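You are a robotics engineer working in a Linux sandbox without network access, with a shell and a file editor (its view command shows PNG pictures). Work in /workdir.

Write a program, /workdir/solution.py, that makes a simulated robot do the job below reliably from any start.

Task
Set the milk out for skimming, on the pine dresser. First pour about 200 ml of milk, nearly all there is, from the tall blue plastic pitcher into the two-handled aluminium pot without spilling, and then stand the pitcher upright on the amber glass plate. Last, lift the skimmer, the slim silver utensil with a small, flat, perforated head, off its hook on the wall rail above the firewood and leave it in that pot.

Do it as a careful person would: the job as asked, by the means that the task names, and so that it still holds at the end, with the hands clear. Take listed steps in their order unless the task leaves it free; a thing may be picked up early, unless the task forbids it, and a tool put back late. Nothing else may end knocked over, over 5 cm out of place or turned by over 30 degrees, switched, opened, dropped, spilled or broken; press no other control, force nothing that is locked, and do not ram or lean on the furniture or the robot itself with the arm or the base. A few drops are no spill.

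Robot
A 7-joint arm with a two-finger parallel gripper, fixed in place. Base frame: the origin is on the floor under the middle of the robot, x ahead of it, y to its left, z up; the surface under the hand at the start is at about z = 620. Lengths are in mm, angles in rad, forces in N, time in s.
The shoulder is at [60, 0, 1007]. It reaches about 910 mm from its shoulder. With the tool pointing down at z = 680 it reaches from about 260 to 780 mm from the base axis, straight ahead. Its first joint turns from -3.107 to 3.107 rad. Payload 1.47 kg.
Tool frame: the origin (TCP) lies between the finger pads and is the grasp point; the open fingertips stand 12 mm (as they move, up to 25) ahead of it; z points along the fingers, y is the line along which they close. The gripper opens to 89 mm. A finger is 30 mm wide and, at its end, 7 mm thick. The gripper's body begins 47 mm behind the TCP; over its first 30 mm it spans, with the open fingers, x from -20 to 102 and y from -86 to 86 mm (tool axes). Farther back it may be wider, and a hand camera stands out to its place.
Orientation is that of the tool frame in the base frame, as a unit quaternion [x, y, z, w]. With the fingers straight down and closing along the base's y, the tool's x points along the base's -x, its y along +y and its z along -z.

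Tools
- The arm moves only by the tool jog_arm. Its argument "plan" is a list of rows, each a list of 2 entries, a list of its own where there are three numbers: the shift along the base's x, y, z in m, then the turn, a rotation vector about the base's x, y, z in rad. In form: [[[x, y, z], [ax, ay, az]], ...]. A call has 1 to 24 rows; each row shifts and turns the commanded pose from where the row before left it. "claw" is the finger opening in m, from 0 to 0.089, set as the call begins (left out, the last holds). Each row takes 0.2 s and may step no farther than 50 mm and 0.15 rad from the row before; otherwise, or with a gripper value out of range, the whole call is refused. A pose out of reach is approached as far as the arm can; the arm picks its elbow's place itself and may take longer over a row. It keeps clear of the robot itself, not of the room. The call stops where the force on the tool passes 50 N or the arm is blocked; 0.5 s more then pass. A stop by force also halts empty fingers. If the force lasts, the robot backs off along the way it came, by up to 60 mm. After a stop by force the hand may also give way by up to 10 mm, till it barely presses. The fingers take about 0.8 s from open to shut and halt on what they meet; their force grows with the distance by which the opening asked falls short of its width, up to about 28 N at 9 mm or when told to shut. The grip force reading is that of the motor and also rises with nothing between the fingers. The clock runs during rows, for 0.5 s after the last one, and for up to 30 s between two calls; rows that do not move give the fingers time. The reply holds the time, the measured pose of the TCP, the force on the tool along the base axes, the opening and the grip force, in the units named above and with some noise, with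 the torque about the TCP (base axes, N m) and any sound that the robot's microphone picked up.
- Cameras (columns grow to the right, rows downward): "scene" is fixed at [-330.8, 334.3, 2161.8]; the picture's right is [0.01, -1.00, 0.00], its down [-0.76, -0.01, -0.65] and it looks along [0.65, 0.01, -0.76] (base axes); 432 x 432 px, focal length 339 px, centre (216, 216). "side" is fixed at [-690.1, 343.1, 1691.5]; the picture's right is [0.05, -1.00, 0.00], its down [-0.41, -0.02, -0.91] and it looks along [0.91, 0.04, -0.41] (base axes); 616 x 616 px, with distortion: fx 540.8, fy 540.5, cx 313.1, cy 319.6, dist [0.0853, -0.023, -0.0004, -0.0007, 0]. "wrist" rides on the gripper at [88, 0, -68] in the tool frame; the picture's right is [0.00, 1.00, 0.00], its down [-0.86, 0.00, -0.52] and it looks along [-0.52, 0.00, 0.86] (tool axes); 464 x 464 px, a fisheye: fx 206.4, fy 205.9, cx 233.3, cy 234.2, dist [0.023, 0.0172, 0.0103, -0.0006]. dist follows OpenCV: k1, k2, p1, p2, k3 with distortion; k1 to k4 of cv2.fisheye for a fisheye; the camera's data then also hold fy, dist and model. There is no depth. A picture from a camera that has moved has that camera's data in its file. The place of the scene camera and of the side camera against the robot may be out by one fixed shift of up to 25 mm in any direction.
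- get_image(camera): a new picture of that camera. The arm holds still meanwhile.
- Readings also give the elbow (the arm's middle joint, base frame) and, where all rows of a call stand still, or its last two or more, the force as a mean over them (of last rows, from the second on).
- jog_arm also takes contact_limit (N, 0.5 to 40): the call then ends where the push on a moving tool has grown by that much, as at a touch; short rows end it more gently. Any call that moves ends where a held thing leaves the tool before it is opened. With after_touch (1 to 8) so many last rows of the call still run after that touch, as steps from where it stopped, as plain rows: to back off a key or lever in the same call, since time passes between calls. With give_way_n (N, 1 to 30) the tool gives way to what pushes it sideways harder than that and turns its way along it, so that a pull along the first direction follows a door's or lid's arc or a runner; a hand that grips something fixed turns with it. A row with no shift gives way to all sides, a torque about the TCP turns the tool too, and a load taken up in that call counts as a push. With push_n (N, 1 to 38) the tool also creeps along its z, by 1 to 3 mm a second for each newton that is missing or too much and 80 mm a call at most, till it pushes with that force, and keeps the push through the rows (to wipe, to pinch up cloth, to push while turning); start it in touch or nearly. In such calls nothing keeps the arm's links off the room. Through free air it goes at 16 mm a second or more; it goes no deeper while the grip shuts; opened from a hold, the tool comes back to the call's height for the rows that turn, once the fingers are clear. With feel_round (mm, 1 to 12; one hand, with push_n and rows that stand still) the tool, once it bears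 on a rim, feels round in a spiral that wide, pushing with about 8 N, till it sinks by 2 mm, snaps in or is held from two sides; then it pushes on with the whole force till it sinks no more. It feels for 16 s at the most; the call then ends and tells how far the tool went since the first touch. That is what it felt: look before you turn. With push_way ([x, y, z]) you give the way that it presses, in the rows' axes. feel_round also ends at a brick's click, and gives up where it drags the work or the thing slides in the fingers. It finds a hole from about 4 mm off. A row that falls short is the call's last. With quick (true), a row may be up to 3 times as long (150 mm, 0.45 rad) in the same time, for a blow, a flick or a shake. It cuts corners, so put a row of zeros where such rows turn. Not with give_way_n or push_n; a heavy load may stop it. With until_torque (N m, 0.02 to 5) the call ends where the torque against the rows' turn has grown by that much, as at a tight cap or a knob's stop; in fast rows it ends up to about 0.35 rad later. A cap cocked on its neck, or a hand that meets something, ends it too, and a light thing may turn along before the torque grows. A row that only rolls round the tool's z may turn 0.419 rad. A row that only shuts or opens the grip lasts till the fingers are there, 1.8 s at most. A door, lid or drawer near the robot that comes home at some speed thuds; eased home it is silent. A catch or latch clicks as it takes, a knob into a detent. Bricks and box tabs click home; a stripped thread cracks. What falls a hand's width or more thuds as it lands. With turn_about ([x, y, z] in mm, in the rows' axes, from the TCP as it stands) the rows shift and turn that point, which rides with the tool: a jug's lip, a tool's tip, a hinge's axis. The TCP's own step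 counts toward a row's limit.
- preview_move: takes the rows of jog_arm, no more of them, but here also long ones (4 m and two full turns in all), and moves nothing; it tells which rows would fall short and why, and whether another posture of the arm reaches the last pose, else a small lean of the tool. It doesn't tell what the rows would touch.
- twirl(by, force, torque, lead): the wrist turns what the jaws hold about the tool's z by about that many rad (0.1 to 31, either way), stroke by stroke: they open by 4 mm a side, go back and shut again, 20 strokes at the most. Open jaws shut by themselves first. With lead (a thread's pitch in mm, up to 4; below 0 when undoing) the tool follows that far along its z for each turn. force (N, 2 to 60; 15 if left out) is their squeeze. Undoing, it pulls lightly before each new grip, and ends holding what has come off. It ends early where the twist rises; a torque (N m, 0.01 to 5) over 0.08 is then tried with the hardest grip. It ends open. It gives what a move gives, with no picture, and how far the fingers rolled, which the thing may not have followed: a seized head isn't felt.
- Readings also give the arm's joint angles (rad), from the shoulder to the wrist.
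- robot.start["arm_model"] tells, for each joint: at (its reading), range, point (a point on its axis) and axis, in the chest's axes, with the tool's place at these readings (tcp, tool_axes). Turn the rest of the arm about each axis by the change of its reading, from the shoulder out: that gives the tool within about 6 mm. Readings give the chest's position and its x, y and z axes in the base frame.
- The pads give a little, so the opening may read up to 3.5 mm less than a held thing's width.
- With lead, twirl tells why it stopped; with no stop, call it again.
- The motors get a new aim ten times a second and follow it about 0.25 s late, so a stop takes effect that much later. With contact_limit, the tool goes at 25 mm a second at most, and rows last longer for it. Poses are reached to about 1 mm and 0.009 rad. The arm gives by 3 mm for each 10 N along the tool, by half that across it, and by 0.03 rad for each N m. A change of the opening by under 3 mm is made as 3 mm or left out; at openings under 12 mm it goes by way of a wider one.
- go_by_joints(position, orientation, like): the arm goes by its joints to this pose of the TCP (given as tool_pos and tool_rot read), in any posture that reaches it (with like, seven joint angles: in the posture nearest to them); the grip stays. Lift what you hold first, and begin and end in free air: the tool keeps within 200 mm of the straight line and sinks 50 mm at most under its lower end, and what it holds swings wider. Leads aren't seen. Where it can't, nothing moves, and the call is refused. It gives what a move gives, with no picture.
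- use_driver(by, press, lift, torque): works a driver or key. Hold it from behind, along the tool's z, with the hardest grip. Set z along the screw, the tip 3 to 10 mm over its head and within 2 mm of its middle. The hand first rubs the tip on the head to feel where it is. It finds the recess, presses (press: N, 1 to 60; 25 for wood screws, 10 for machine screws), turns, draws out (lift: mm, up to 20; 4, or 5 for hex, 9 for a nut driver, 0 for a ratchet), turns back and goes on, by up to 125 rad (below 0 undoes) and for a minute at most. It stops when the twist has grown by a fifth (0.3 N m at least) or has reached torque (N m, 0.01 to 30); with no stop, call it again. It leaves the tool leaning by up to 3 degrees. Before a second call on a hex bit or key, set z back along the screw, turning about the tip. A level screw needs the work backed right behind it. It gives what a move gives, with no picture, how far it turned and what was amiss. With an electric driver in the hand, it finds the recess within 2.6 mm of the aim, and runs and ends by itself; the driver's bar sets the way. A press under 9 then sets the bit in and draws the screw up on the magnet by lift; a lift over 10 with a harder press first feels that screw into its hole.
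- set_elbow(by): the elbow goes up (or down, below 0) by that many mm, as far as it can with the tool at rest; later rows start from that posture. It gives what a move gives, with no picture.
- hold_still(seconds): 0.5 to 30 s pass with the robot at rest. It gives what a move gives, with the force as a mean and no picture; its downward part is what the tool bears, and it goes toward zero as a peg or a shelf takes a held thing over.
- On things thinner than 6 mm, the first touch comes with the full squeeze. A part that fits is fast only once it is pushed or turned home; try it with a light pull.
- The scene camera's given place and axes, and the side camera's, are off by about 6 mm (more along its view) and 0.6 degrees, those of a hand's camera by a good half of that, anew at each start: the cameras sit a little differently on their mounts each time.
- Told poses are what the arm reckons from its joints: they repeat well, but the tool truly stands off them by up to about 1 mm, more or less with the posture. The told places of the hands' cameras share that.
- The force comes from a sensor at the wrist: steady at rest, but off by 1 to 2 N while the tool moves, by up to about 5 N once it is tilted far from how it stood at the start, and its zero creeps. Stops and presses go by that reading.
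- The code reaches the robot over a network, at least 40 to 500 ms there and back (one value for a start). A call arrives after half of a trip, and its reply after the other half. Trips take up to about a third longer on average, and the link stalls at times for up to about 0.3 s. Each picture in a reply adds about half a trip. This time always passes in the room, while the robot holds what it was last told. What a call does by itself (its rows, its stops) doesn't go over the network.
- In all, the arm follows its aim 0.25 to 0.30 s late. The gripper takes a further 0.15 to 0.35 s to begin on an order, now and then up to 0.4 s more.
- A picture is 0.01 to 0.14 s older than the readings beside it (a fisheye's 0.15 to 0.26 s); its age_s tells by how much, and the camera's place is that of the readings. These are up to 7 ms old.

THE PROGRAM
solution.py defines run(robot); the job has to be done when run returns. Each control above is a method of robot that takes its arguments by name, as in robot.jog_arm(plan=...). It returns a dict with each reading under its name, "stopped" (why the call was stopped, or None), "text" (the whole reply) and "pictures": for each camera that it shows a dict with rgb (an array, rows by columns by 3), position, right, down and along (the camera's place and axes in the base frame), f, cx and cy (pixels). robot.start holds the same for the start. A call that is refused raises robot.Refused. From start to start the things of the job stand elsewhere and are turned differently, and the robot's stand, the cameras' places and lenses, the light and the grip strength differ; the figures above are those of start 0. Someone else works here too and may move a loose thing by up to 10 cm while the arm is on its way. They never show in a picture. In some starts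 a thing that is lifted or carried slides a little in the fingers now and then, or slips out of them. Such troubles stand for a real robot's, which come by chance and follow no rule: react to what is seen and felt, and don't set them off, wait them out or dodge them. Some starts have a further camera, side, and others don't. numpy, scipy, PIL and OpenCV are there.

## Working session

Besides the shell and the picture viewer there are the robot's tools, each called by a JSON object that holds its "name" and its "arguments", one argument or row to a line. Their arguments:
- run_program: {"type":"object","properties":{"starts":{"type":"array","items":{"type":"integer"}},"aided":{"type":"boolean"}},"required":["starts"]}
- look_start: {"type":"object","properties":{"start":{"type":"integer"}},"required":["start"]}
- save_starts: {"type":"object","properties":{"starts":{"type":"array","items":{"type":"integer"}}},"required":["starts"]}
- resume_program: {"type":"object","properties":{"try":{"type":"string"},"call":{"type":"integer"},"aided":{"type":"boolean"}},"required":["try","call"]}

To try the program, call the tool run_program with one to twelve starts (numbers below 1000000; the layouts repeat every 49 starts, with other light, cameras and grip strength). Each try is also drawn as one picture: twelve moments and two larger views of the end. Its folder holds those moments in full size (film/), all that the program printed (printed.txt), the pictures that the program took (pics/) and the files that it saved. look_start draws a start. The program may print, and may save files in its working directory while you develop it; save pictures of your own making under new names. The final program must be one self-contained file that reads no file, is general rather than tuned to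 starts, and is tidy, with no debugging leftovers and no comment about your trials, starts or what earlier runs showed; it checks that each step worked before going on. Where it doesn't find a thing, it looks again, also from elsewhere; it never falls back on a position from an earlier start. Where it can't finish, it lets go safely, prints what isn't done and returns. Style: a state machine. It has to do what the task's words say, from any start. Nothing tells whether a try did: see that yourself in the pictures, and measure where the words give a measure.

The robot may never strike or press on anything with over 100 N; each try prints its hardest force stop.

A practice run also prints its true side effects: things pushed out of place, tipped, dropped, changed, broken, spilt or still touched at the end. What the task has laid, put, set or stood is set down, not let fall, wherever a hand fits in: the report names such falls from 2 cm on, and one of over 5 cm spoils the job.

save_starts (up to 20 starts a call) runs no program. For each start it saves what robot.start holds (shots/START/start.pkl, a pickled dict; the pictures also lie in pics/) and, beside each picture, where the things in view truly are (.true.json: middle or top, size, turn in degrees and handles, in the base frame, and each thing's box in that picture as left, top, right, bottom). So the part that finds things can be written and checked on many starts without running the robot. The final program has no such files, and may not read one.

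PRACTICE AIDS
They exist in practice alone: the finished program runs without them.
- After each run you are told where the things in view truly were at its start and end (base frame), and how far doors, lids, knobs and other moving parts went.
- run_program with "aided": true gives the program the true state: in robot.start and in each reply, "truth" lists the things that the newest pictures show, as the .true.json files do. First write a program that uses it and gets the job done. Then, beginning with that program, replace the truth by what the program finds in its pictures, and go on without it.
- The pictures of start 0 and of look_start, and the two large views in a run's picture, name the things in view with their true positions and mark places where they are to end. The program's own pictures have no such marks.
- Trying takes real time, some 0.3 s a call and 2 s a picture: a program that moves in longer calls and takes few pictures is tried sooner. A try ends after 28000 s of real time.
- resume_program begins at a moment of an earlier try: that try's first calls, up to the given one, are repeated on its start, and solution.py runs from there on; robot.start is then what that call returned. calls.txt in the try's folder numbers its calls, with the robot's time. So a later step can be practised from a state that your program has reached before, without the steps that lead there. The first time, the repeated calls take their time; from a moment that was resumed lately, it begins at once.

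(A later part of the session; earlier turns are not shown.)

```bash
cd /workdir; cat src/60_job*
```

```text
# ---------------------------------------------------------------- the job

MILK_ML, NEWTON_PER_ML = 200.0, 0.0101
WEIGH_TILT, BRIM_TILT, FIRST_TILT, LAST_TILT = 55.0, 64.0, 81.0, 98.0
# About how much milk (ml) stays in the pitcher at a tilt (degrees).
TILTS, MILK_KEPT = np.array([(70, 215), (75, 160), (80, 105), (84, 58), (87, 33), (90, 18), (LAST_TILT, 0)], float).T
POUR, STAND, SKIMMER = "pour the milk", "stand the pitcher on the plate", "leave the skimmer in the pot"
MAX_FAILURES, MAX_STATES = 8, 150


class Job:
    """A state machine: each state is a method that does one step, checks it and names the next."""

    def __init__(self, robot):
        self.robot, self.arm, self.home = robot, Arm(robot), Arm(robot)
        self.kitchen = Kitchen(ArmModel(robot.start))
        self.planner = self.kitchen.planner
        self.holding = self.grip = self.pouring = self.twist = self.full_load = None
        self.poured, self.tilt = 0.0, FIRST_TILT
        self.to_do = [POUR, STAND, SKIMMER]

    def run(self):
        state, failures = self.look_around, Counter()
        for _ in range(MAX_STATES):
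            step = len(self.to_do)
            self.planner.whim = 1.5 * failures[step]
            try:
                state = state()
            except (Trouble, self.robot.Refused) as trouble:
                print(f"{state.__name__}: {trouble}")
                failures[step] += 1
                state = self.recover if failures[step] < MAX_FAILURES else None
            if not state:
                break
        self.let_go()
        print("not done: " + "; ".join(self.to_do) if self.to_do else "done", f"(about {self.poured:.0f} ml poured)")

    # ---- moving and looking

    def plan(self, ways, what):
        """The best way to do a step; ways(pose) gives the step from that pose of the tool.

        An empty hand goes by way of the ready pose if the step is easier from another posture.
        """
        kitchen = self.kitchen
        best = self.planner.best(self.arm.joints, ways(self.arm.pose))
        if not self.holding and (not best or best.cost > 12):
            other = self.planner.best(self.arm.joints, kitchen.afresh(ways(kitchen.ready)))
            if other and (not best or other.cost + 3 < best.cost):
                self.take_posture(kitchen.ready, other.posture)
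                return other
        if not best:
            raise NoWay(f"no clear way {what}")
        return best

    def take_posture(self, pose, joints):
        """Takes the empty hand to a place in the open, and there gives the arm this posture."""
        goals = [pointing(pose.p, self.kitchen.toward(turn), rad(30)) for turn in (30, -30, 90)]
        way = self.planner.best(self.arm.joints, self.kitchen.travels(self.arm.pose, goals))
        if not way:
            raise NoWay("no clear way into the open")
        self.arm.follow(way.legs[0][1:])
        self.arm.take_posture(pose, joints)

    def views_from(self, viewpoints):
        """A view from each viewpoint that the empty hand can reach; a viewpoint is a choice of poses."""
        for poses in viewpoints:
            try:
                way = self.plan(partial(self.kitchen.travels, goals=poses), "to look")
            except NoWay:
                continue
            self.arm.follow(way.legs[0][1:], claw=0.089)
            yield self.arm.look()

    def views_down_at(self, place, heights):
        """Views from above this place, as nearly as the shelves allow."""
        room = self.kitchen.room
        spot = room(np.minimum(room.inv()(place), (180, np.inf, np.inf)))
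        hands = [pointing((0, 0, 0), azimuth(spot - self.kitchen.model.shoulder) + rad(turn), rad(lean))
                 for turn, lean in itertools.product((0, -35, 35, -70), (32, 45))]
        return self.views_from([hand.shifted(level(spot, TOP + height) - hand(CAMERA_AT)) for hand in hands]
                               for height in heights)

    def pot_has_moved(self, views):
        """Whether these views show the pot clearly elsewhere and not where it was; its place is then taken as it is seen."""
        known = Pose(self.kitchen.pot.p)
        if self.holding == "pitcher":
            views = [view.without((self.arm.pose @ self.grip.inv())(PITCHER_HULL)) for view in views]

        def sightings(least):
            return [pot for view in views if (pot := find_pot([view], known, (115, 115), least))]

        if any(apart(pot.p, known.p) < 10 for pot in sightings(0.2)) or not (seen := sightings(0.4)):
            return False
        self.kitchen.pot = seen[0]
        return True

    def check_pot(self, views):
        if self.pot_has_moved(views):
            raise Trouble("the pot is not where it was")

    # ---- holding

    def grasp(self, thing, grip, goal):
        self.arm.follow([goal], 10.0, contact_limit=6)
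        self.arm.settle(goal)
        self.arm.set_opening(0)
        self.holding, self.grip = thing, grip
        self.check_hold()

    def holds(self):
        return 9.0 < self.arm.opening < 24.0 if self.holding == "skimmer" else 1.5 < self.arm.opening < 15.0

    def check_hold(self):
        if not self.holds():
            raise Trouble(f"the {self.holding} is not in the fingers, they stand {self.arm.opening:.1f} mm apart")

    def release(self, *away):
        self.arm.set_opening(40)
        self.holding = self.pouring = None
        if away:
            self.arm.follow(away, 12.0)

    def has_slid(self, view):
        """Whether the held thing has moved in the fingers; the grip is then taken as it is seen."""
        self.check_hold()
        if self.holding == "pitcher":
            seen, points, least = held_pitcher(view, self.grip), PITCHER_POINTS, 10
        else:
            seen, points, least = held_skimmer(view, self.grip), SKIMMER_POINTS, 18
        if not seen:
            raise Trouble(f"the {self.holding} is not seen in the fingers")
        shift = np.linalg.norm(seen.inv()(points) - self.grip.inv()(points), axis=1).max()
        if shift < least:
            return False
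        print(f"the {self.holding} has slid in the fingers by up to {shift:.0f} mm")
        self.grip = seen
        if self.holding == "pitcher" and not is_secure(seen):
            raise Trouble("the pitcher is about to slip out")
        return True

    def carry(self, path, stretch):
        """Takes the held thing along the path and looks at it after each stretch; False once it has slid."""
        for goal in path:
            if self.arm.is_at(goal, 3.0, 0.03):
                continue
            p, R = densify([self.arm.pose, goal], stretch, stretch / 160)
            for pose in map(Pose, p[1:], R[1:]):
                self.arm.follow([pose], 22.0)
                if self.has_slid(self.arm.look()):
                    return False
        return True

    def lower(self, goal, early):
        """Lowers the held thing toward the pose goal till it touches; False if that is more than early (mm) too soon."""
        self.arm.follow([goal.shifted((early + 6) * UP)], 12.0, 0.06)
        untouched = self.arm.attempt([goal.shifted(-14 * UP)], 2.5, contact_limit=2.5)
        self.check_hold()
        if untouched:
            raise Trouble(f"the {self.holding} has found nothing to rest on")
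        return self.arm.pose.p[2] - goal.p[2] < early

    def set_down(self, leg, early):
        _, goal, away = leg
        pitcher = goal @ self.grip.inv()
        if not self.lower(goal, early):
            self.kitchen.obstacles.append(Drum(pitcher.p, -100, 30, TOP, TOP + early))
            raise Trouble("the pitcher has met something on its way down")
        self.kitchen.pitcher = pitcher
        self.release(away)

    def tip(self, tilt, every=4.0, **options):
        """Tips the pitcher to this tilt, by so many degrees a row, or back."""
        now = math.degrees(math.acos(min(1.0, (self.arm.pose @ self.grip.inv()).R[2, 2])))
        self.arm.follow(self.pouring.path(self.grip, now, tilt, every)[1:], 20.0, 0.08, **options)
        if tilt == 0:
            self.pouring = None

    # ---- states: getting to know the place

    def look_around(self):
        """Calibrates the wrist camera on the fingers, and finds the dresser roughly and then from close by."""
        kitchen, arm, home, pictures = self.kitchen, self.arm, self.home, self.robot.start["pictures"]
        ways = [Option(abs(turn - 55) / 20, [path]) for turn in (55, 30, 80, 110)
                for path in turns(arm.pose, pointing(home.pose.p, rad(turn), rad(35)))]
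        arm.follow(self.plan(lambda start: Step(ways, [Rules([], ())]), "to look around").legs[0][1:], claw=0.089)
        shots = [(pictures["wrist"], home.pose, home.opening), arm.shot()]
        error = arm.errors["wrist"] = find_mount_error(shots)
        first, down = (View(picture, error, tool, opening) for picture, tool, opening in shots)
        self.planner.room = guess_room([first, down] + [View(pictures[name]) for name in arm.fixed_cameras])
        viewpoints = ([pointing(kitchen.room((100, y, 1400)), kitchen.toward(turn), rad(lean))
                       for turn, lean in itertools.product((10, -15, 35), (95, 80))] for y in (-170, -330, 0))
        for view in self.views_from(viewpoints):
            if room := find_room(view, down, kitchen.room):
                self.planner.room = room
                for _, joints in self.planner.rank(home.joints, kitchen.travels(home.pose, [kitchen.ready]))[:1]:
                    kitchen.postures = [kitchen.model.swivelled(joints, by) for by in (0.0, 0.8, 1.5)]
                    return self.survey
        raise Trouble("the dresser is not found")

    def survey(self):
        """Finds the pitcher, the pot and the plate, and goes on with the first step that is not done."""
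        kitchen, views = self.kitchen, []
        viewpoints = ([pointing(kitchen.room((x, y, 1200)), kitchen.toward(turn), rad(lean))
                       for turn, lean in ((20, 32), (45, 32), (70, 32), (0, 32), (45, 45))]
                      for x, y in ((10, 260), (90, 130), (40, 420), (110, 300), (0, 60)))
        for view in self.views_from(viewpoints):
            views.append(view)
            if len(views) > 1 and self.take_stock(views):
                break
        else:
            raise Trouble("the pot, the plate and the upright pitcher are not all seen")
        if POUR in self.to_do:
            return self.take_by_rim
        on_plate = apart(kitchen.pitcher.p, kitchen.plate) < 22
        self.to_do = [SKIMMER] if on_plate else [STAND, SKIMMER]
        return self.take_skimmer if on_plate else self.take_by_handle

    def take_stock(self, views):
        """Notes where these views show the things, if they show them all; the fixed cameras are calibrated on them."""
        kitchen, arm = self.kitchen, self.arm
        room = refine_room(views, kitchen.room)
        pitcher, pot = find_pitcher(views, room, kitchen.plate), find_pot(views, *on_dresser(room))
        if not (pitcher and pot):
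            return False
        plate = find_plate([view.without(pitcher(PITCHER_HULL), pot(POT_HULL)) for view in views], *on_dresser(room))
        if plate is None:
            return False
        self.planner.room, kitchen.pitcher, kitchen.pot, kitchen.plate = room, pitcher, pot, plate
        for name in arm.fixed_cameras:
            if name not in arm.errors:
                pictures = self.robot.start["pictures"][name], arm.picture(name)
                arm.errors[name] = find_camera_error([View(picture) for picture in pictures], room, pitcher, pot)
        return True

    def sight_pitcher(self):
        """Finds the pitcher and its handle from above."""
        kitchen = self.kitchen
        for view in self.views_down_at(kitchen.pitcher.p, (390, 440)):
            if seen := find_pitcher([view], kitchen.room, kitchen.plate):
                moved, kitchen.pitcher = apart(seen.p, kitchen.pitcher.p), seen
                if moved > 30:
                    break
                return
        raise Trouble("the pitcher is not seen where it was")

    def take_pitcher(self, plan, opening):
        """Goes up to the pitcher, sees that it is still there, and grips it."""
        kitchen = self.kitchen
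        self.arm.follow(plan.legs[0][1:], claw=opening / 1000)
        view = self.arm.look()
        seen = find_pitcher([view], kitchen.room, kitchen.plate)
        if not seen or apart(seen.p, kitchen.pitcher.p) > 9:
            kitchen.pitcher = seen or kitchen.pitcher
            raise Trouble("the pitcher is not seen where it was")
        self.check_pot([view.without(seen(PITCHER_HULL))])
        self.grasp("pitcher", plan.info, plan.legs[1][1])

    # ---- states: the milk

    def take_by_rim(self):
        kitchen, to_pour = self.kitchen, POUR in self.to_do
        self.sight_pitcher()
        ways = partial(kitchen.rim_grips, sequel=kitchen.pours if to_pour else kitchen.set_downs)
        self.take_pitcher(self.plan(ways, "to take the pitcher by its rim"), 50)
        return self.bring_to_pot if to_pour else self.set_aside

    def bring_to_pot(self):
        """Brings the pitcher over the pot, tipped but not yet running, and weighs it there."""
        if self.pouring:
            self.tip(0)
        plan = self.plan(partial(self.kitchen.pours, grip=self.grip), "to pour")
        if not self.carry(plan.legs[0][1:], 80.0):
            return self.bring_to_pot
        self.check_pot(self.arm.fixed_views())
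        self.pouring = plan.info
        for tilt in (20, 40, WEIGH_TILT):
            self.tip(tilt)
            if self.has_slid(self.arm.look()):
                return self.bring_to_pot
        self.full_load = self.arm.load(30) + self.poured * NEWTON_PER_ML
        return self.pour

    def pour(self):
        """Pours one portion, weighs what has gone, and picks the tilt for the next."""
        if self.has_slid(self.arm.look()):
            return self.bring_to_pot
        self.check_pot(self.arm.fixed_views())
        self.tip(BRIM_TILT)
        self.tip(self.tilt, 0.6)
        self.arm.wait(4.0)
        self.tip(WEIGH_TILT)
        self.check_hold()
        self.poured = (self.full_load - self.arm.load(24)) / NEWTON_PER_ML
        print(f"{self.poured:.0f} ml poured at a tilt of {self.tilt:.0f} degrees")
        if self.poured > MILK_ML - 12 or self.tilt >= LAST_TILT:
            self.to_do.remove(POUR)
            return self.set_aside
        keep = np.interp(self.tilt, TILTS, MILK_KEPT) - 0.9 * (MILK_ML - self.poured)
        self.tilt = min(self.tilt + 7, np.interp(keep, MILK_KEPT[::-1], TILTS[::-1]))
        return self.pour

    # ---- states: the pitcher

    def set_aside(self):
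        """Stands the pitcher on the open dresser, turned so that its handle can be taken."""
        if self.pouring:
            self.has_slid(self.arm.look())
            self.tip(0)
            self.has_slid(self.arm.look())
        plan = self.plan(partial(self.kitchen.set_downs, grip=self.grip), "to set the pitcher aside")
        if not self.carry(plan.legs[0][1:], 80.0):
            return self.set_aside
        self.set_down(plan.legs[1], 14)
        return self.take_by_handle

    def take_by_handle(self):
        self.sight_pitcher()
        try:
            plan = self.plan(partial(self.kitchen.handle_grips, pitcher=self.kitchen.pitcher), "to the handle")
        except NoWay:
            return self.take_by_rim
        self.take_pitcher(plan, 45)
        return self.stand_on_plate

    def stand_on_plate(self):
        kitchen = self.kitchen
        plan = self.plan(partial(kitchen.stands, grip=self.grip), "to the plate")
        if not self.carry(plan.legs[0][1:], 45.0):
            return self.stand_on_plate
        view = self.arm.look().without((self.arm.pose @ self.grip.inv())(PITCHER_HULL), kitchen.pot(POT_HULL))
        plate = find_plate([view], Pose(kitchen.plate), (115, 115))
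        if plate is not None and apart(plate, kitchen.plate) > 18:
            kitchen.plate = plate
            return self.stand_on_plate
        self.set_down(plan.legs[1], 12)
        return self.survey

    # ---- states: the skimmer

    def sight_skimmer(self):
        """Finds the skimmer among the things on the rail."""
        kitchen, room = self.kitchen, self.kitchen.room
        viewpoints = ([pointing(room((x, y, z)), kitchen.toward(-10), rad(lean)) for lean in (100, 88, 76)]
                      for x, y, z in ((170, -470, 1440), (130, -350, 1420), (150, -600, 1420), (210, -520, 1460)))
        for view in self.views_from(viewpoints):
            ahead = room @ Pose((RAIL_X, room.inv()(view.at)[1], SKIMMER_TIP))
            if seen := find_skimmer(view, ahead, (4, 260), by_head=True):
                kitchen.skimmer = seen
                return
        raise Trouble("the skimmer is not seen on the rail")

    def take_skimmer(self):
        kitchen = self.kitchen
        self.take_posture(self.home.pose, self.home.joints)
        self.sight_skimmer()
        plan = self.plan(kitchen.skimmer_grips, "to take the skimmer")
        approach = kitchen.skimmer.inv() @ plan.legs[1][1]
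        for standoff, step in ((70, 30.0), (20, 12.0)):
            self.arm.follow([backed(kitchen.skimmer @ approach, standoff)], step, claw=0.06)
            seen = find_skimmer(self.arm.look(), kitchen.skimmer, (14, 14), by_head=False)
            if not seen:
                raise Trouble("the skimmer is not seen ahead of the fingers")
            kitchen.skimmer = seen
        self.twist = approach @ plan.info.inv()
        self.grasp("skimmer", plan.info, kitchen.skimmer @ approach)
        return self.unhook

    def unhook(self):
        if not self.arm.attempt(self.kitchen.unhooking(self.twist @ self.grip)[1:], 6.0, 0.04, contact_limit=6):
            self.hang_back()
            raise Trouble("the skimmer has not come freely off its hook")
        self.has_slid(self.arm.look())
        return self.bring_skimmer

    def bring_skimmer(self):
        """Takes the skimmer over the pot, lowers it till it leans on the rim, and lets go."""
        kitchen = self.kitchen
        try:
            plan = self.plan(partial(kitchen.insertions, grip=self.grip), "to the pot")
        except NoWay:
            self.hang_back()
            raise
        if not self.carry(plan.legs[0][1:], 300.0) or self.pot_has_moved(self.arm.fixed_views()):
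            return self.bring_skimmer
        (_, inside, _), (_, rest, *away) = plan.legs[1:]
        self.arm.follow([inside], 15.0, 0.06, contact_limit=4)
        if not self.lower(rest, 22):
            raise Trouble("the skimmer has not come down on the pot's floor")
        kitchen.note_skimmer(azimuth(plan.info.R[:, 2]))
        self.release()
        self.arm.attempt(away, 12.0)
        return self.check_skimmer

    def check_skimmer(self):
        for view in self.views_down_at(self.kitchen.pot.p, (500, 580, 440)):
            pot = find_pot([view], Pose(self.kitchen.pot.p), (115, 115))
            if pot and skimmer_in_pot(view, pot):
                self.to_do.remove(SKIMMER)
                return None
        print("the skimmer is not seen in the pot")
        return None

    # ---- states: when a step has not worked

    def recover(self):
        """Gets what is held into safety, or backs away if the fingers are empty, to look at everything again."""
        if not (self.holding and self.holds()):
            self.release()
            if way := self.planner.best(self.arm.joints, self.kitchen.retreats(self.arm.pose)):
                self.arm.attempt(way.legs[0][1:], 12.0, contact_limit=8)
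            return self.survey if self.kitchen.postures else self.look_around
        if self.holding == "pitcher":
            return self.put_down
        lowest = (self.arm.pose @ self.grip.inv())(SKIMMER_POINTS)[:, 2].min()
        self.arm.attempt([self.arm.pose.shifted(max(0.0, TOP + POT_H + 25 - lowest) * UP)], 10.0, contact_limit=8)
        self.pot_has_moved(self.arm.fixed_views())
        return self.bring_skimmer

    def put_down(self):
        """Stands the pitcher on the dresser close by, by touch."""
        if self.pouring:
            self.tip(0, contact_limit=8)
        plan = self.plan(partial(self.kitchen.set_downs, grip=self.grip, for_handle=False), "to put the pitcher down")
        self.arm.follow(plan.legs[0][1:], 15.0, 0.08)
        self.set_down(plan.legs[1], 30)
        return self.survey

    def hang_back(self):
        """Takes the skimmer back onto its hook, the way it came off."""
        off_hook = self.kitchen.unhooking(self.twist @ self.grip)
        distances = [np.linalg.norm(pose.p - self.arm.pose.p) for pose in off_hook]
        way_back = off_hook[int(np.argmin(distances))::-1]
        if min(distances) > 50:
            ways = partial(self.kitchen.travels, goals=way_back[:1], load=self.grip.inv()(SKIMMER_POINTS))
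            self.arm.follow(self.plan(ways, "back to the rail").legs[0][1:], 22.0)
        self.arm.attempt(way_back, 6.0, 0.04, contact_limit=8)
        self.release(backed(self.arm.pose, 70))

    def let_go(self):
        """Leaves what is still held in a safe place, or failing that where it comes to rest below."""
        with suppress(Trouble, self.robot.Refused):
            if self.holding and self.holds():
                (self.put_down if self.holding == "pitcher" else self.hang_back)()
        if self.holding:
            self.arm.attempt([Pose(level(self.arm.pose.p, TOP), self.arm.pose.R)], 4.0, contact_limit=3)
            self.release()


def run(robot):
    Job(robot).run()
```

```bash
cd /workdir; cat src/10_geometry.py src/20_planner.py
```

```text
import copy
import itertools
import math
from collections import Counter, namedtuple
from contextlib import suppress
from functools import partial

import cv2
import numpy as np
from scipy import ndimage
from scipy.spatial.transform import Rotation

UP = np.array([0.0, 0.0, 1.0])

# The things of the job (mm).
TOP = 865.0
PITCHER_R, PITCHER_H, BORE_R, BORE_FLOOR = 52.0, 140.0, 48.0, 5.0
HANDLE_OUT, HANDLE_TOP, HANDLE_BOTTOM = 82.0, 118.0, 38.0
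POT_R, POT_H, POT_FLOOR = 75.0, 130.0, 4.0
PLATE_R, PLATE_H, PLATE_FLOOR = 106.0, 25.0, 5.0
SKIMMER_TIP, SKIMMER_RING, SKIMMER_HEAD_R, BAR_TOP = 1277.0, 1615.0, 45.0, 318.0
# How far the skimmer's bar lies ahead of the TCP when it is held.
BAR_DEPTH = 8.0

# The furniture as boxes (low corner, high corner) in the room's frame: x runs toward the wall,
# y along it to the left, and the origin lies on the floor under the dresser's right front corner.
DRESSER = ((0, 0, 0), (465, 1500, TOP))
WALL = ((474, -3000, 0), (900, 3000, 3000))
SHELVES = ((274, 15, 1172), (474, 1500, 2200))
UTENSILS = ((370, -1300, 1250), (474, -220, 1700))
STOVE = ((-250, -2000, 0), (474, -600, 900))
FIREWOOD = ((0, -600, 0), (474, 0, 760))
RAIL_X = 402.0


def unit(v):
    v = np.asarray(v, float)
    return v / np.linalg.norm(v, axis=-1, keepdims=True)


def heading(angle):
    """The level unit vector of this azimuth."""
    angle = np.asarray(angle, float)
    return np.stack([np.cos(angle), np.sin(angle), np.zeros_like(angle)], -1)


def azimuth(v):
    return math.atan2(v[1], v[0])


def wrap(angle):
    return (angle + np.pi) % (2 * np.pi) - np.pi


def rad(degrees):
    return np.radians(degrees)


class Pose:
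    """A rigid transform; a @ b composes, a(points) maps points."""

    def __init__(self, p=(0, 0, 0), R=np.eye(3)):
        self.p, self.R = np.array(p, float), np.array(R, float)

    def __matmul__(self, other):
        return Pose(self.p + self.R @ other.p, self.R @ other.R)

    def __call__(self, points):
        return np.asarray(points, float) @ self.R.T + self.p

    def inv(self):
        return Pose(-self.R.T @ self.p, self.R.T)

    def shifted(self, by):
        return Pose(self.p + by, self.R)

    def turn_to(self, other):
        return Rotation.from_matrix(other.R @ self.R.T).as_rotvec()


def yawed(p, yaw, pitch=0.0):
    """The pose at p that is turned by yaw about the vertical and then tips its z toward its x."""
    c, s, cp, sp = math.cos(yaw), math.sin(yaw), math.cos(pitch), math.sin(pitch)
    return Pose(p, [[c * cp, -s, c * sp], [s * cp, c, s * sp], [-sp, 0, cp]])


def pointing(p, yaw, lean):
    """The tool at p, leaning from straight down toward the azimuth yaw, its camera on top."""
    return yawed(p, yaw + np.pi, lean - np.pi)


def densify(poses, step=40.0, turn=0.12):
    """Positions and orientations in small steps along straight lines through these poses."""
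    ps, Rs = [poses[0].p[None]], [poses[0].R[None]]
    for a, b in zip(poses, poses[1:]):
        w = a.turn_to(b)
        n = max(1, math.ceil(max(np.linalg.norm(b.p - a.p) / step, np.linalg.norm(w) / turn)))
        t = np.arange(1, n + 1)[:, None] / n
        ps.append(a.p + t * (b.p - a.p))
        Rs.append(Rotation.from_rotvec(t * w).as_matrix() @ a.R)
    return np.concatenate(ps), np.concatenate(Rs)


def ring(radius, z, count):
    return radius * heading(np.arange(count) * 2 * np.pi / count) + z * UP


def level(p, z):
    return np.array([p[0], p[1], z], float)


def apart(a, b):
    """The level distance between two points."""
    return math.hypot(a[0] - b[0], a[1] - b[1])


# The pitcher's frame stands in the middle of its foot, with x toward the handle. The skimmer's
# stands at the tip of its head, with z along the bar and x toward the wall as it hangs.
HANDLE_LINE = np.array([(r, 0, HANDLE_TOP) for r in (56, 63, 70, 77)]
                       + [(HANDLE_OUT, 0, z) for z in range(112, 40, -10)]
                       + [(r, 0, HANDLE_BOTTOM) for r in (77, 70, 63, 56)], float)
PITCHER_POINTS = np.concatenate([ring(PITCHER_R, z, 12) for z in (0, 45, 80, 110, PITCHER_H)]
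                                + [HANDLE_LINE[3:13:3] + (5, 0, 0)])
SKIMMER_POINTS = np.concatenate([ring(SKIMMER_HEAD_R, 0, 8)[:, [2, 0, 1]] + SKIMMER_HEAD_R * UP,
                                 np.arange(120, 360, 38)[:, None] * UP])


# ---------------------------------------------------------------- the arm's model and its paths

HAND_BALLS = np.array([
    (0, 0, 5, 22), (0, 32, -38, 22), (0, -32, -38, 22), (0, 24, -75, 33), (0, -24, -75, 33),
    (0, 14, -115, 40), (0, -14, -115, 40), (-40, 0, -110, 30), (88, 0, -85, 27), (58, 0, -115, 18),
    (0, 0, -160, 42), (0, 0, -205, 44), (0, 0, -255, 50)], float)
OPEN_HAND_BALLS = np.vstack([HAND_BALLS, (0, 50, 0, 18), (0, -50, 0, 18), (0, 66, -42, 22), (0, -66, -42, 22)])
WRIST_BACK, WRIST_R = 260.0, 130.0
FURNITURE = (DRESSER, WALL, SHELVES, UTENSILS, STOVE, FIREWOOD)
# The least gaps for the robot and for its load, and the least way left to a joint's limit.
LEAST, IMPOSSIBLE = np.array([5.0, 4.0, 0.04]), 1000.0

# An upright tube (solid if its inner radius is negative).
Drum = namedtuple("Drum", "centre inner outer low high")
MAST = [Drum(np.array([-115.0, 175.0]), -100, 12, 700, 1520), Drum(np.array([-85.0, 182.0]), -100, 75, 1520, 1590)]
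# What one leg of a path has to keep clear of, and with what: the hand's spheres and a load's points.
Rules = namedtuple("Rules", "drums boxes balls load", defaults=(FURNITURE, HAND_BALLS, np.empty((0, 3))))
# One way to do a step: a cost of its own, its legs (lists of poses), what else describes it, and the
# posture that the arm has to take for it first.
Option = namedtuple("Option", "cost legs info posture", defaults=(None, None))
# The ways to do a step, the rules of their legs, and a function that gives the step after an option.
Step = namedtuple("Step", "options rules sequel", defaults=(None,))


def box_distance(points, box):
    low, high = np.array(box, float)
    out = np.abs(points - (low + high) / 2) - (high - low) / 2
    return np.linalg.norm(np.maximum(out, 0), axis=-1) + np.minimum(out.max(-1), 0)


def drum_distance(points, drum):
    radius = np.linalg.norm(points[..., :2] - drum.centre[:2], axis=-1)
    side = np.maximum(radius - drum.outer, drum.inner - radius)
    above = np.maximum(points[..., 2] - drum.high, drum.low - points[..., 2])
    return np.hypot(np.maximum(side, 0), np.maximum(above, 0)) + np.minimum(np.maximum(side, above), 0)


def nearness(gap, load_gap):
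    """The cost of passing obstacles at these distances with the robot and with its load."""
    return ((np.maximum(0, 40 - gap) / 12) ** 2 + (np.maximum(0, 16 - load_gap) / 5) ** 2
            + IMPOSSIBLE * ((gap < LEAST[0]) | (load_gap < LEAST[1])))


class ArmModel:
    """Kinematics of the arm, for many postures at once."""

    def __init__(self, start):
        model, chest = start["arm_model"], np.array(start["chest position"], float)
        self.at, self.limits = np.array(model["at"]), np.array(model["range"])
        self.points, self.axes = np.array(model["point"]) + chest, unit(model["axis"])
        self.tcp = np.array(model["tcp"]) + chest
        self.tool = Rotation.from_matrix(np.array(model["tool_axes"]).T).as_matrix()
        self.shoulder = self.points[0]
        self.cross = np.array([np.cross(a, np.eye(3)).T for a in self.axes])

    def forward(self, q):
        """The tool's positions and orientations, and the joints' points and axes."""
        R, shift = np.tile(np.eye(3), (len(q), 1, 1)), np.zeros((len(q), 3))
        points, axes = np.empty((len(q), 7, 3)), np.empty((len(q), 7, 3))
        for i, K in enumerate(self.cross):
            points[:, i], axes[:, i] = R @ self.points[i] + shift, R @ self.axes[i]
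            angle = (q[:, i] - self.at[i])[:, None, None]
            R = R @ (np.eye(3) + np.sin(angle) * K + (1 - np.cos(angle)) * (K @ K))
            shift = points[:, i] - R @ self.points[i]
        return R @ self.tcp + shift, R @ self.tool, points, axes

    def jacobian(self, q):
        p, R, points, axes = self.forward(q)
        return p, R, np.concatenate([np.cross(axes, p[:, None] - points) / 1000, axes], 2)

    def step_toward(self, q, p_aim, R_aim):
        """One least-motion step of the joints toward these poses, and how far off they were."""
        p, R, J = self.jacobian(q)
        turn = Rotation.from_matrix(R_aim @ R.transpose(0, 2, 1)).as_rotvec()
        error = np.concatenate([(p_aim - p) / 1000, turn], 1)
        gain = np.linalg.solve(J.transpose(0, 2, 1) @ J + 2e-5 * np.eye(6), error[..., None])
        dq = (J @ gain)[..., 0]
        dq /= np.maximum(1, np.abs(dq).max(1, keepdims=True) / 0.5)
        return q + dq, np.linalg.norm(error[:, :3], axis=1) * 1000

    def swivelled(self, q, by):
        """The posture that holds the tool as q does, with the elbow swung round by about this much."""
        q = q[None]
        for _ in range(6):
            p, R, J = self.jacobian(q)
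            free = np.linalg.svd(J[0].T)[2][-1]
            q = q + by / 6 * free * np.sign(free[0])
            for _ in range(3):
                q, _ = self.step_toward(q, p, R)
        return q[0]

    def balls(self, q, extra):
        """Spheres that cover the arm beyond the shoulder, and spheres that ride with the tool."""
        p, R, points, axes = self.forward(q)
        elbow, wrist = points[:, 3], points[:, 5]
        links = [(elbow, 75), ((elbow + points[:, 1]) / 2, 70), (wrist, 48),
                 (wrist + 50 * axes[:, 5], 45), (wrist - 50 * axes[:, 5], 45),
                 (wrist - 90 * axes[:, 4], 58), (wrist - 180 * axes[:, 4], 56), (wrist - 270 * axes[:, 4], 60)]
        riding = p[:, None] + extra[:, :3] @ R.transpose(0, 2, 1)
        centres = np.concatenate([np.stack([c for c, _ in links], 1), riding], 1)
        return centres, np.concatenate([[r for _, r in links], extra[:, 3]])


def turns(a, b):
    """Straight paths from a to b, turning the short way and, in a wide turn, the long way too."""
    w = a.turn_to(b)
    angle = np.linalg.norm(w)
    if angle < 1.0:
        return [[a, b]]
    back = w * (1 - 2 * np.pi / angle)
    via = [Pose(a.p + t * (b.p - a.p), Rotation.from_rotvec(t * back).as_matrix() @ a.R) for t in (1 / 3, 2 / 3)]
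    return [[a, b], [a, *via, b]]


class Planner:
    """Follows candidate paths with the arm's model and rates their clearance and ease.

    With a whim, chance adds up to that much to each cost, so that a step is not tried twice in the same way.
    """

    def __init__(self, model, room):
        self.model, self.room = model, room
        self.whim, self.random = 0.0, np.random.default_rng(0)

    def clearance(self, points, rules):
        local = self.room.inv()(points)
        return np.min([box_distance(local, b) for b in rules.boxes]
                      + [drum_distance(points, d) for d in rules.drums + MAST], 0)

    def margins(self, q, rules):
        """For each posture: the gaps that the robot and its load leave, and the way left to a joint's limit."""
        centres, radii = self.model.balls(q, np.vstack([rules.balls, rules.load @ np.eye(3, 4)]))
        gaps = self.clearance(centres, rules) - radii
        to_limit = np.minimum(q - self.model.limits[:, 0], self.model.limits[:, 1] - q)
        return np.column_stack([part.min(1, initial=1000) for part in (gaps[:, radii > 0], gaps[:, radii == 0], to_limit)])

    def rate(self, q, paths, rules, first_leg):
        """The cost and the last posture of each path, begun in the postures q; a first leg may begin in a tight spot."""
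        dense = [densify(path, 30.0, 0.1) for path in paths]
        steps, q = np.array([len(p) for p, _ in dense]), q.copy()
        grace = np.maximum(0, 2 * LEAST - self.margins(q, rules)) if first_leg else np.zeros((len(q), 3))
        least, failed = np.full((len(q), 3), np.inf), np.zeros(len(q), bool)
        speed, travel = np.zeros((2, len(q)))
        for k in range(1, steps.max()):
            on = np.flatnonzero((steps > k) & ~failed)
            if not len(on):
                break
            p_aim, R_aim = (np.array([dense[i][part][k] for i in on]) for part in (0, 1))
            new = q[on]
            for _ in range(4):
                new, off = self.model.step_toward(new, p_aim, R_aim)
            moved = np.abs(new - q[on]).max(1)
            q[on], speed[on], travel[on] = new, np.maximum(speed[on], moved), travel[on] + moved
            least[on] = np.minimum(least[on], self.margins(new, rules) + grace[on] * max(0, 1.25 - k / 4))
            failed[on] = (least[on] < LEAST).any(1) | (off > 1.5)
        gap, load_gap, slack = least.T
        cost = (0.1 * travel + nearness(gap, load_gap)
                + (np.maximum(0, 0.4 - slack) / 0.14) ** 2 + (np.maximum(0, speed - 0.17) / 0.07) ** 2)
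        return cost + IMPOSSIBLE * failed, q

    def crowding(self, poses, rules):
        """The cost of having the hand and its load in each of these poses, whatever the arm does."""
        p, R = np.array([pose.p for pose in poses])[:, None], np.array([pose.R.T for pose in poses])
        gap = (self.clearance(p + rules.balls[:, :3] @ R, rules) - rules.balls[:, 3]).min(1)
        gap = np.minimum(gap, np.maximum(6, drum_distance(p[:, 0] - WRIST_BACK * R[:, 2], MAST[0]) - WRIST_R))
        return nearness(gap, self.clearance(p + rules.load @ R, rules).min(1, initial=1000))

    def rank(self, q0, step):
        """The possible options of a step, cheapest first, each with its whole cost and its last posture."""
        options = step.options
        cost = np.array([o.cost for o in options]) + self.whim * self.random.random(len(options))
        q = np.array([q0 if o.posture is None else o.posture for o in options])
        for leg, rules in enumerate(step.rules):
            on = np.flatnonzero(cost < IMPOSSIBLE)
            if len(on):
                more, q[on] = self.rate(q[on], [options[i].legs[leg] for i in on], rules, leg == 0)
                cost[on] += more
        return [(options[i]._replace(cost=cost[i]), q[i]) for i in np.argsort(cost) if cost[i] < IMPOSSIBLE]

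    def best(self, q0, step):
        """The cheapest option of a step with the step after it counted in, or None."""
        best, tried = None, set()
        for option, q in self.rank(q0, step):
            if not step.sequel:
                return option
            if best and (best.cost < option.cost + 4 or len(tried) > 12) or len(tried) > 50:
                break
            if id(option.info) not in tried:
                tried.add(id(option.info))
                following = self.best(q, step.sequel(option))
                if following and (not best or option.cost + following.cost < best.cost):
                    best = option._replace(cost=option.cost + following.cost)
        return best

    def routes(self, a, b):
        """Paths from a to b: straight ones, ones that rise first, and ones by way of the open air in front of the wall."""
        paths = turns(a, b) + [[a, *path] for path in turns(a.shifted(150 * UP), b)]
        middle = self.room.inv()((a.p + b.p) / 2)
        for x, rise, lean in itertools.product((40, 160), (0, 130), (25, 60)):
            p = self.room((x, middle[1], max(middle[2], 1200) + rise))
            via = pointing(p, azimuth(p - self.model.shoulder), rad(lean))
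            paths += [first + [b] for first in turns(a, via)]
        return paths
```

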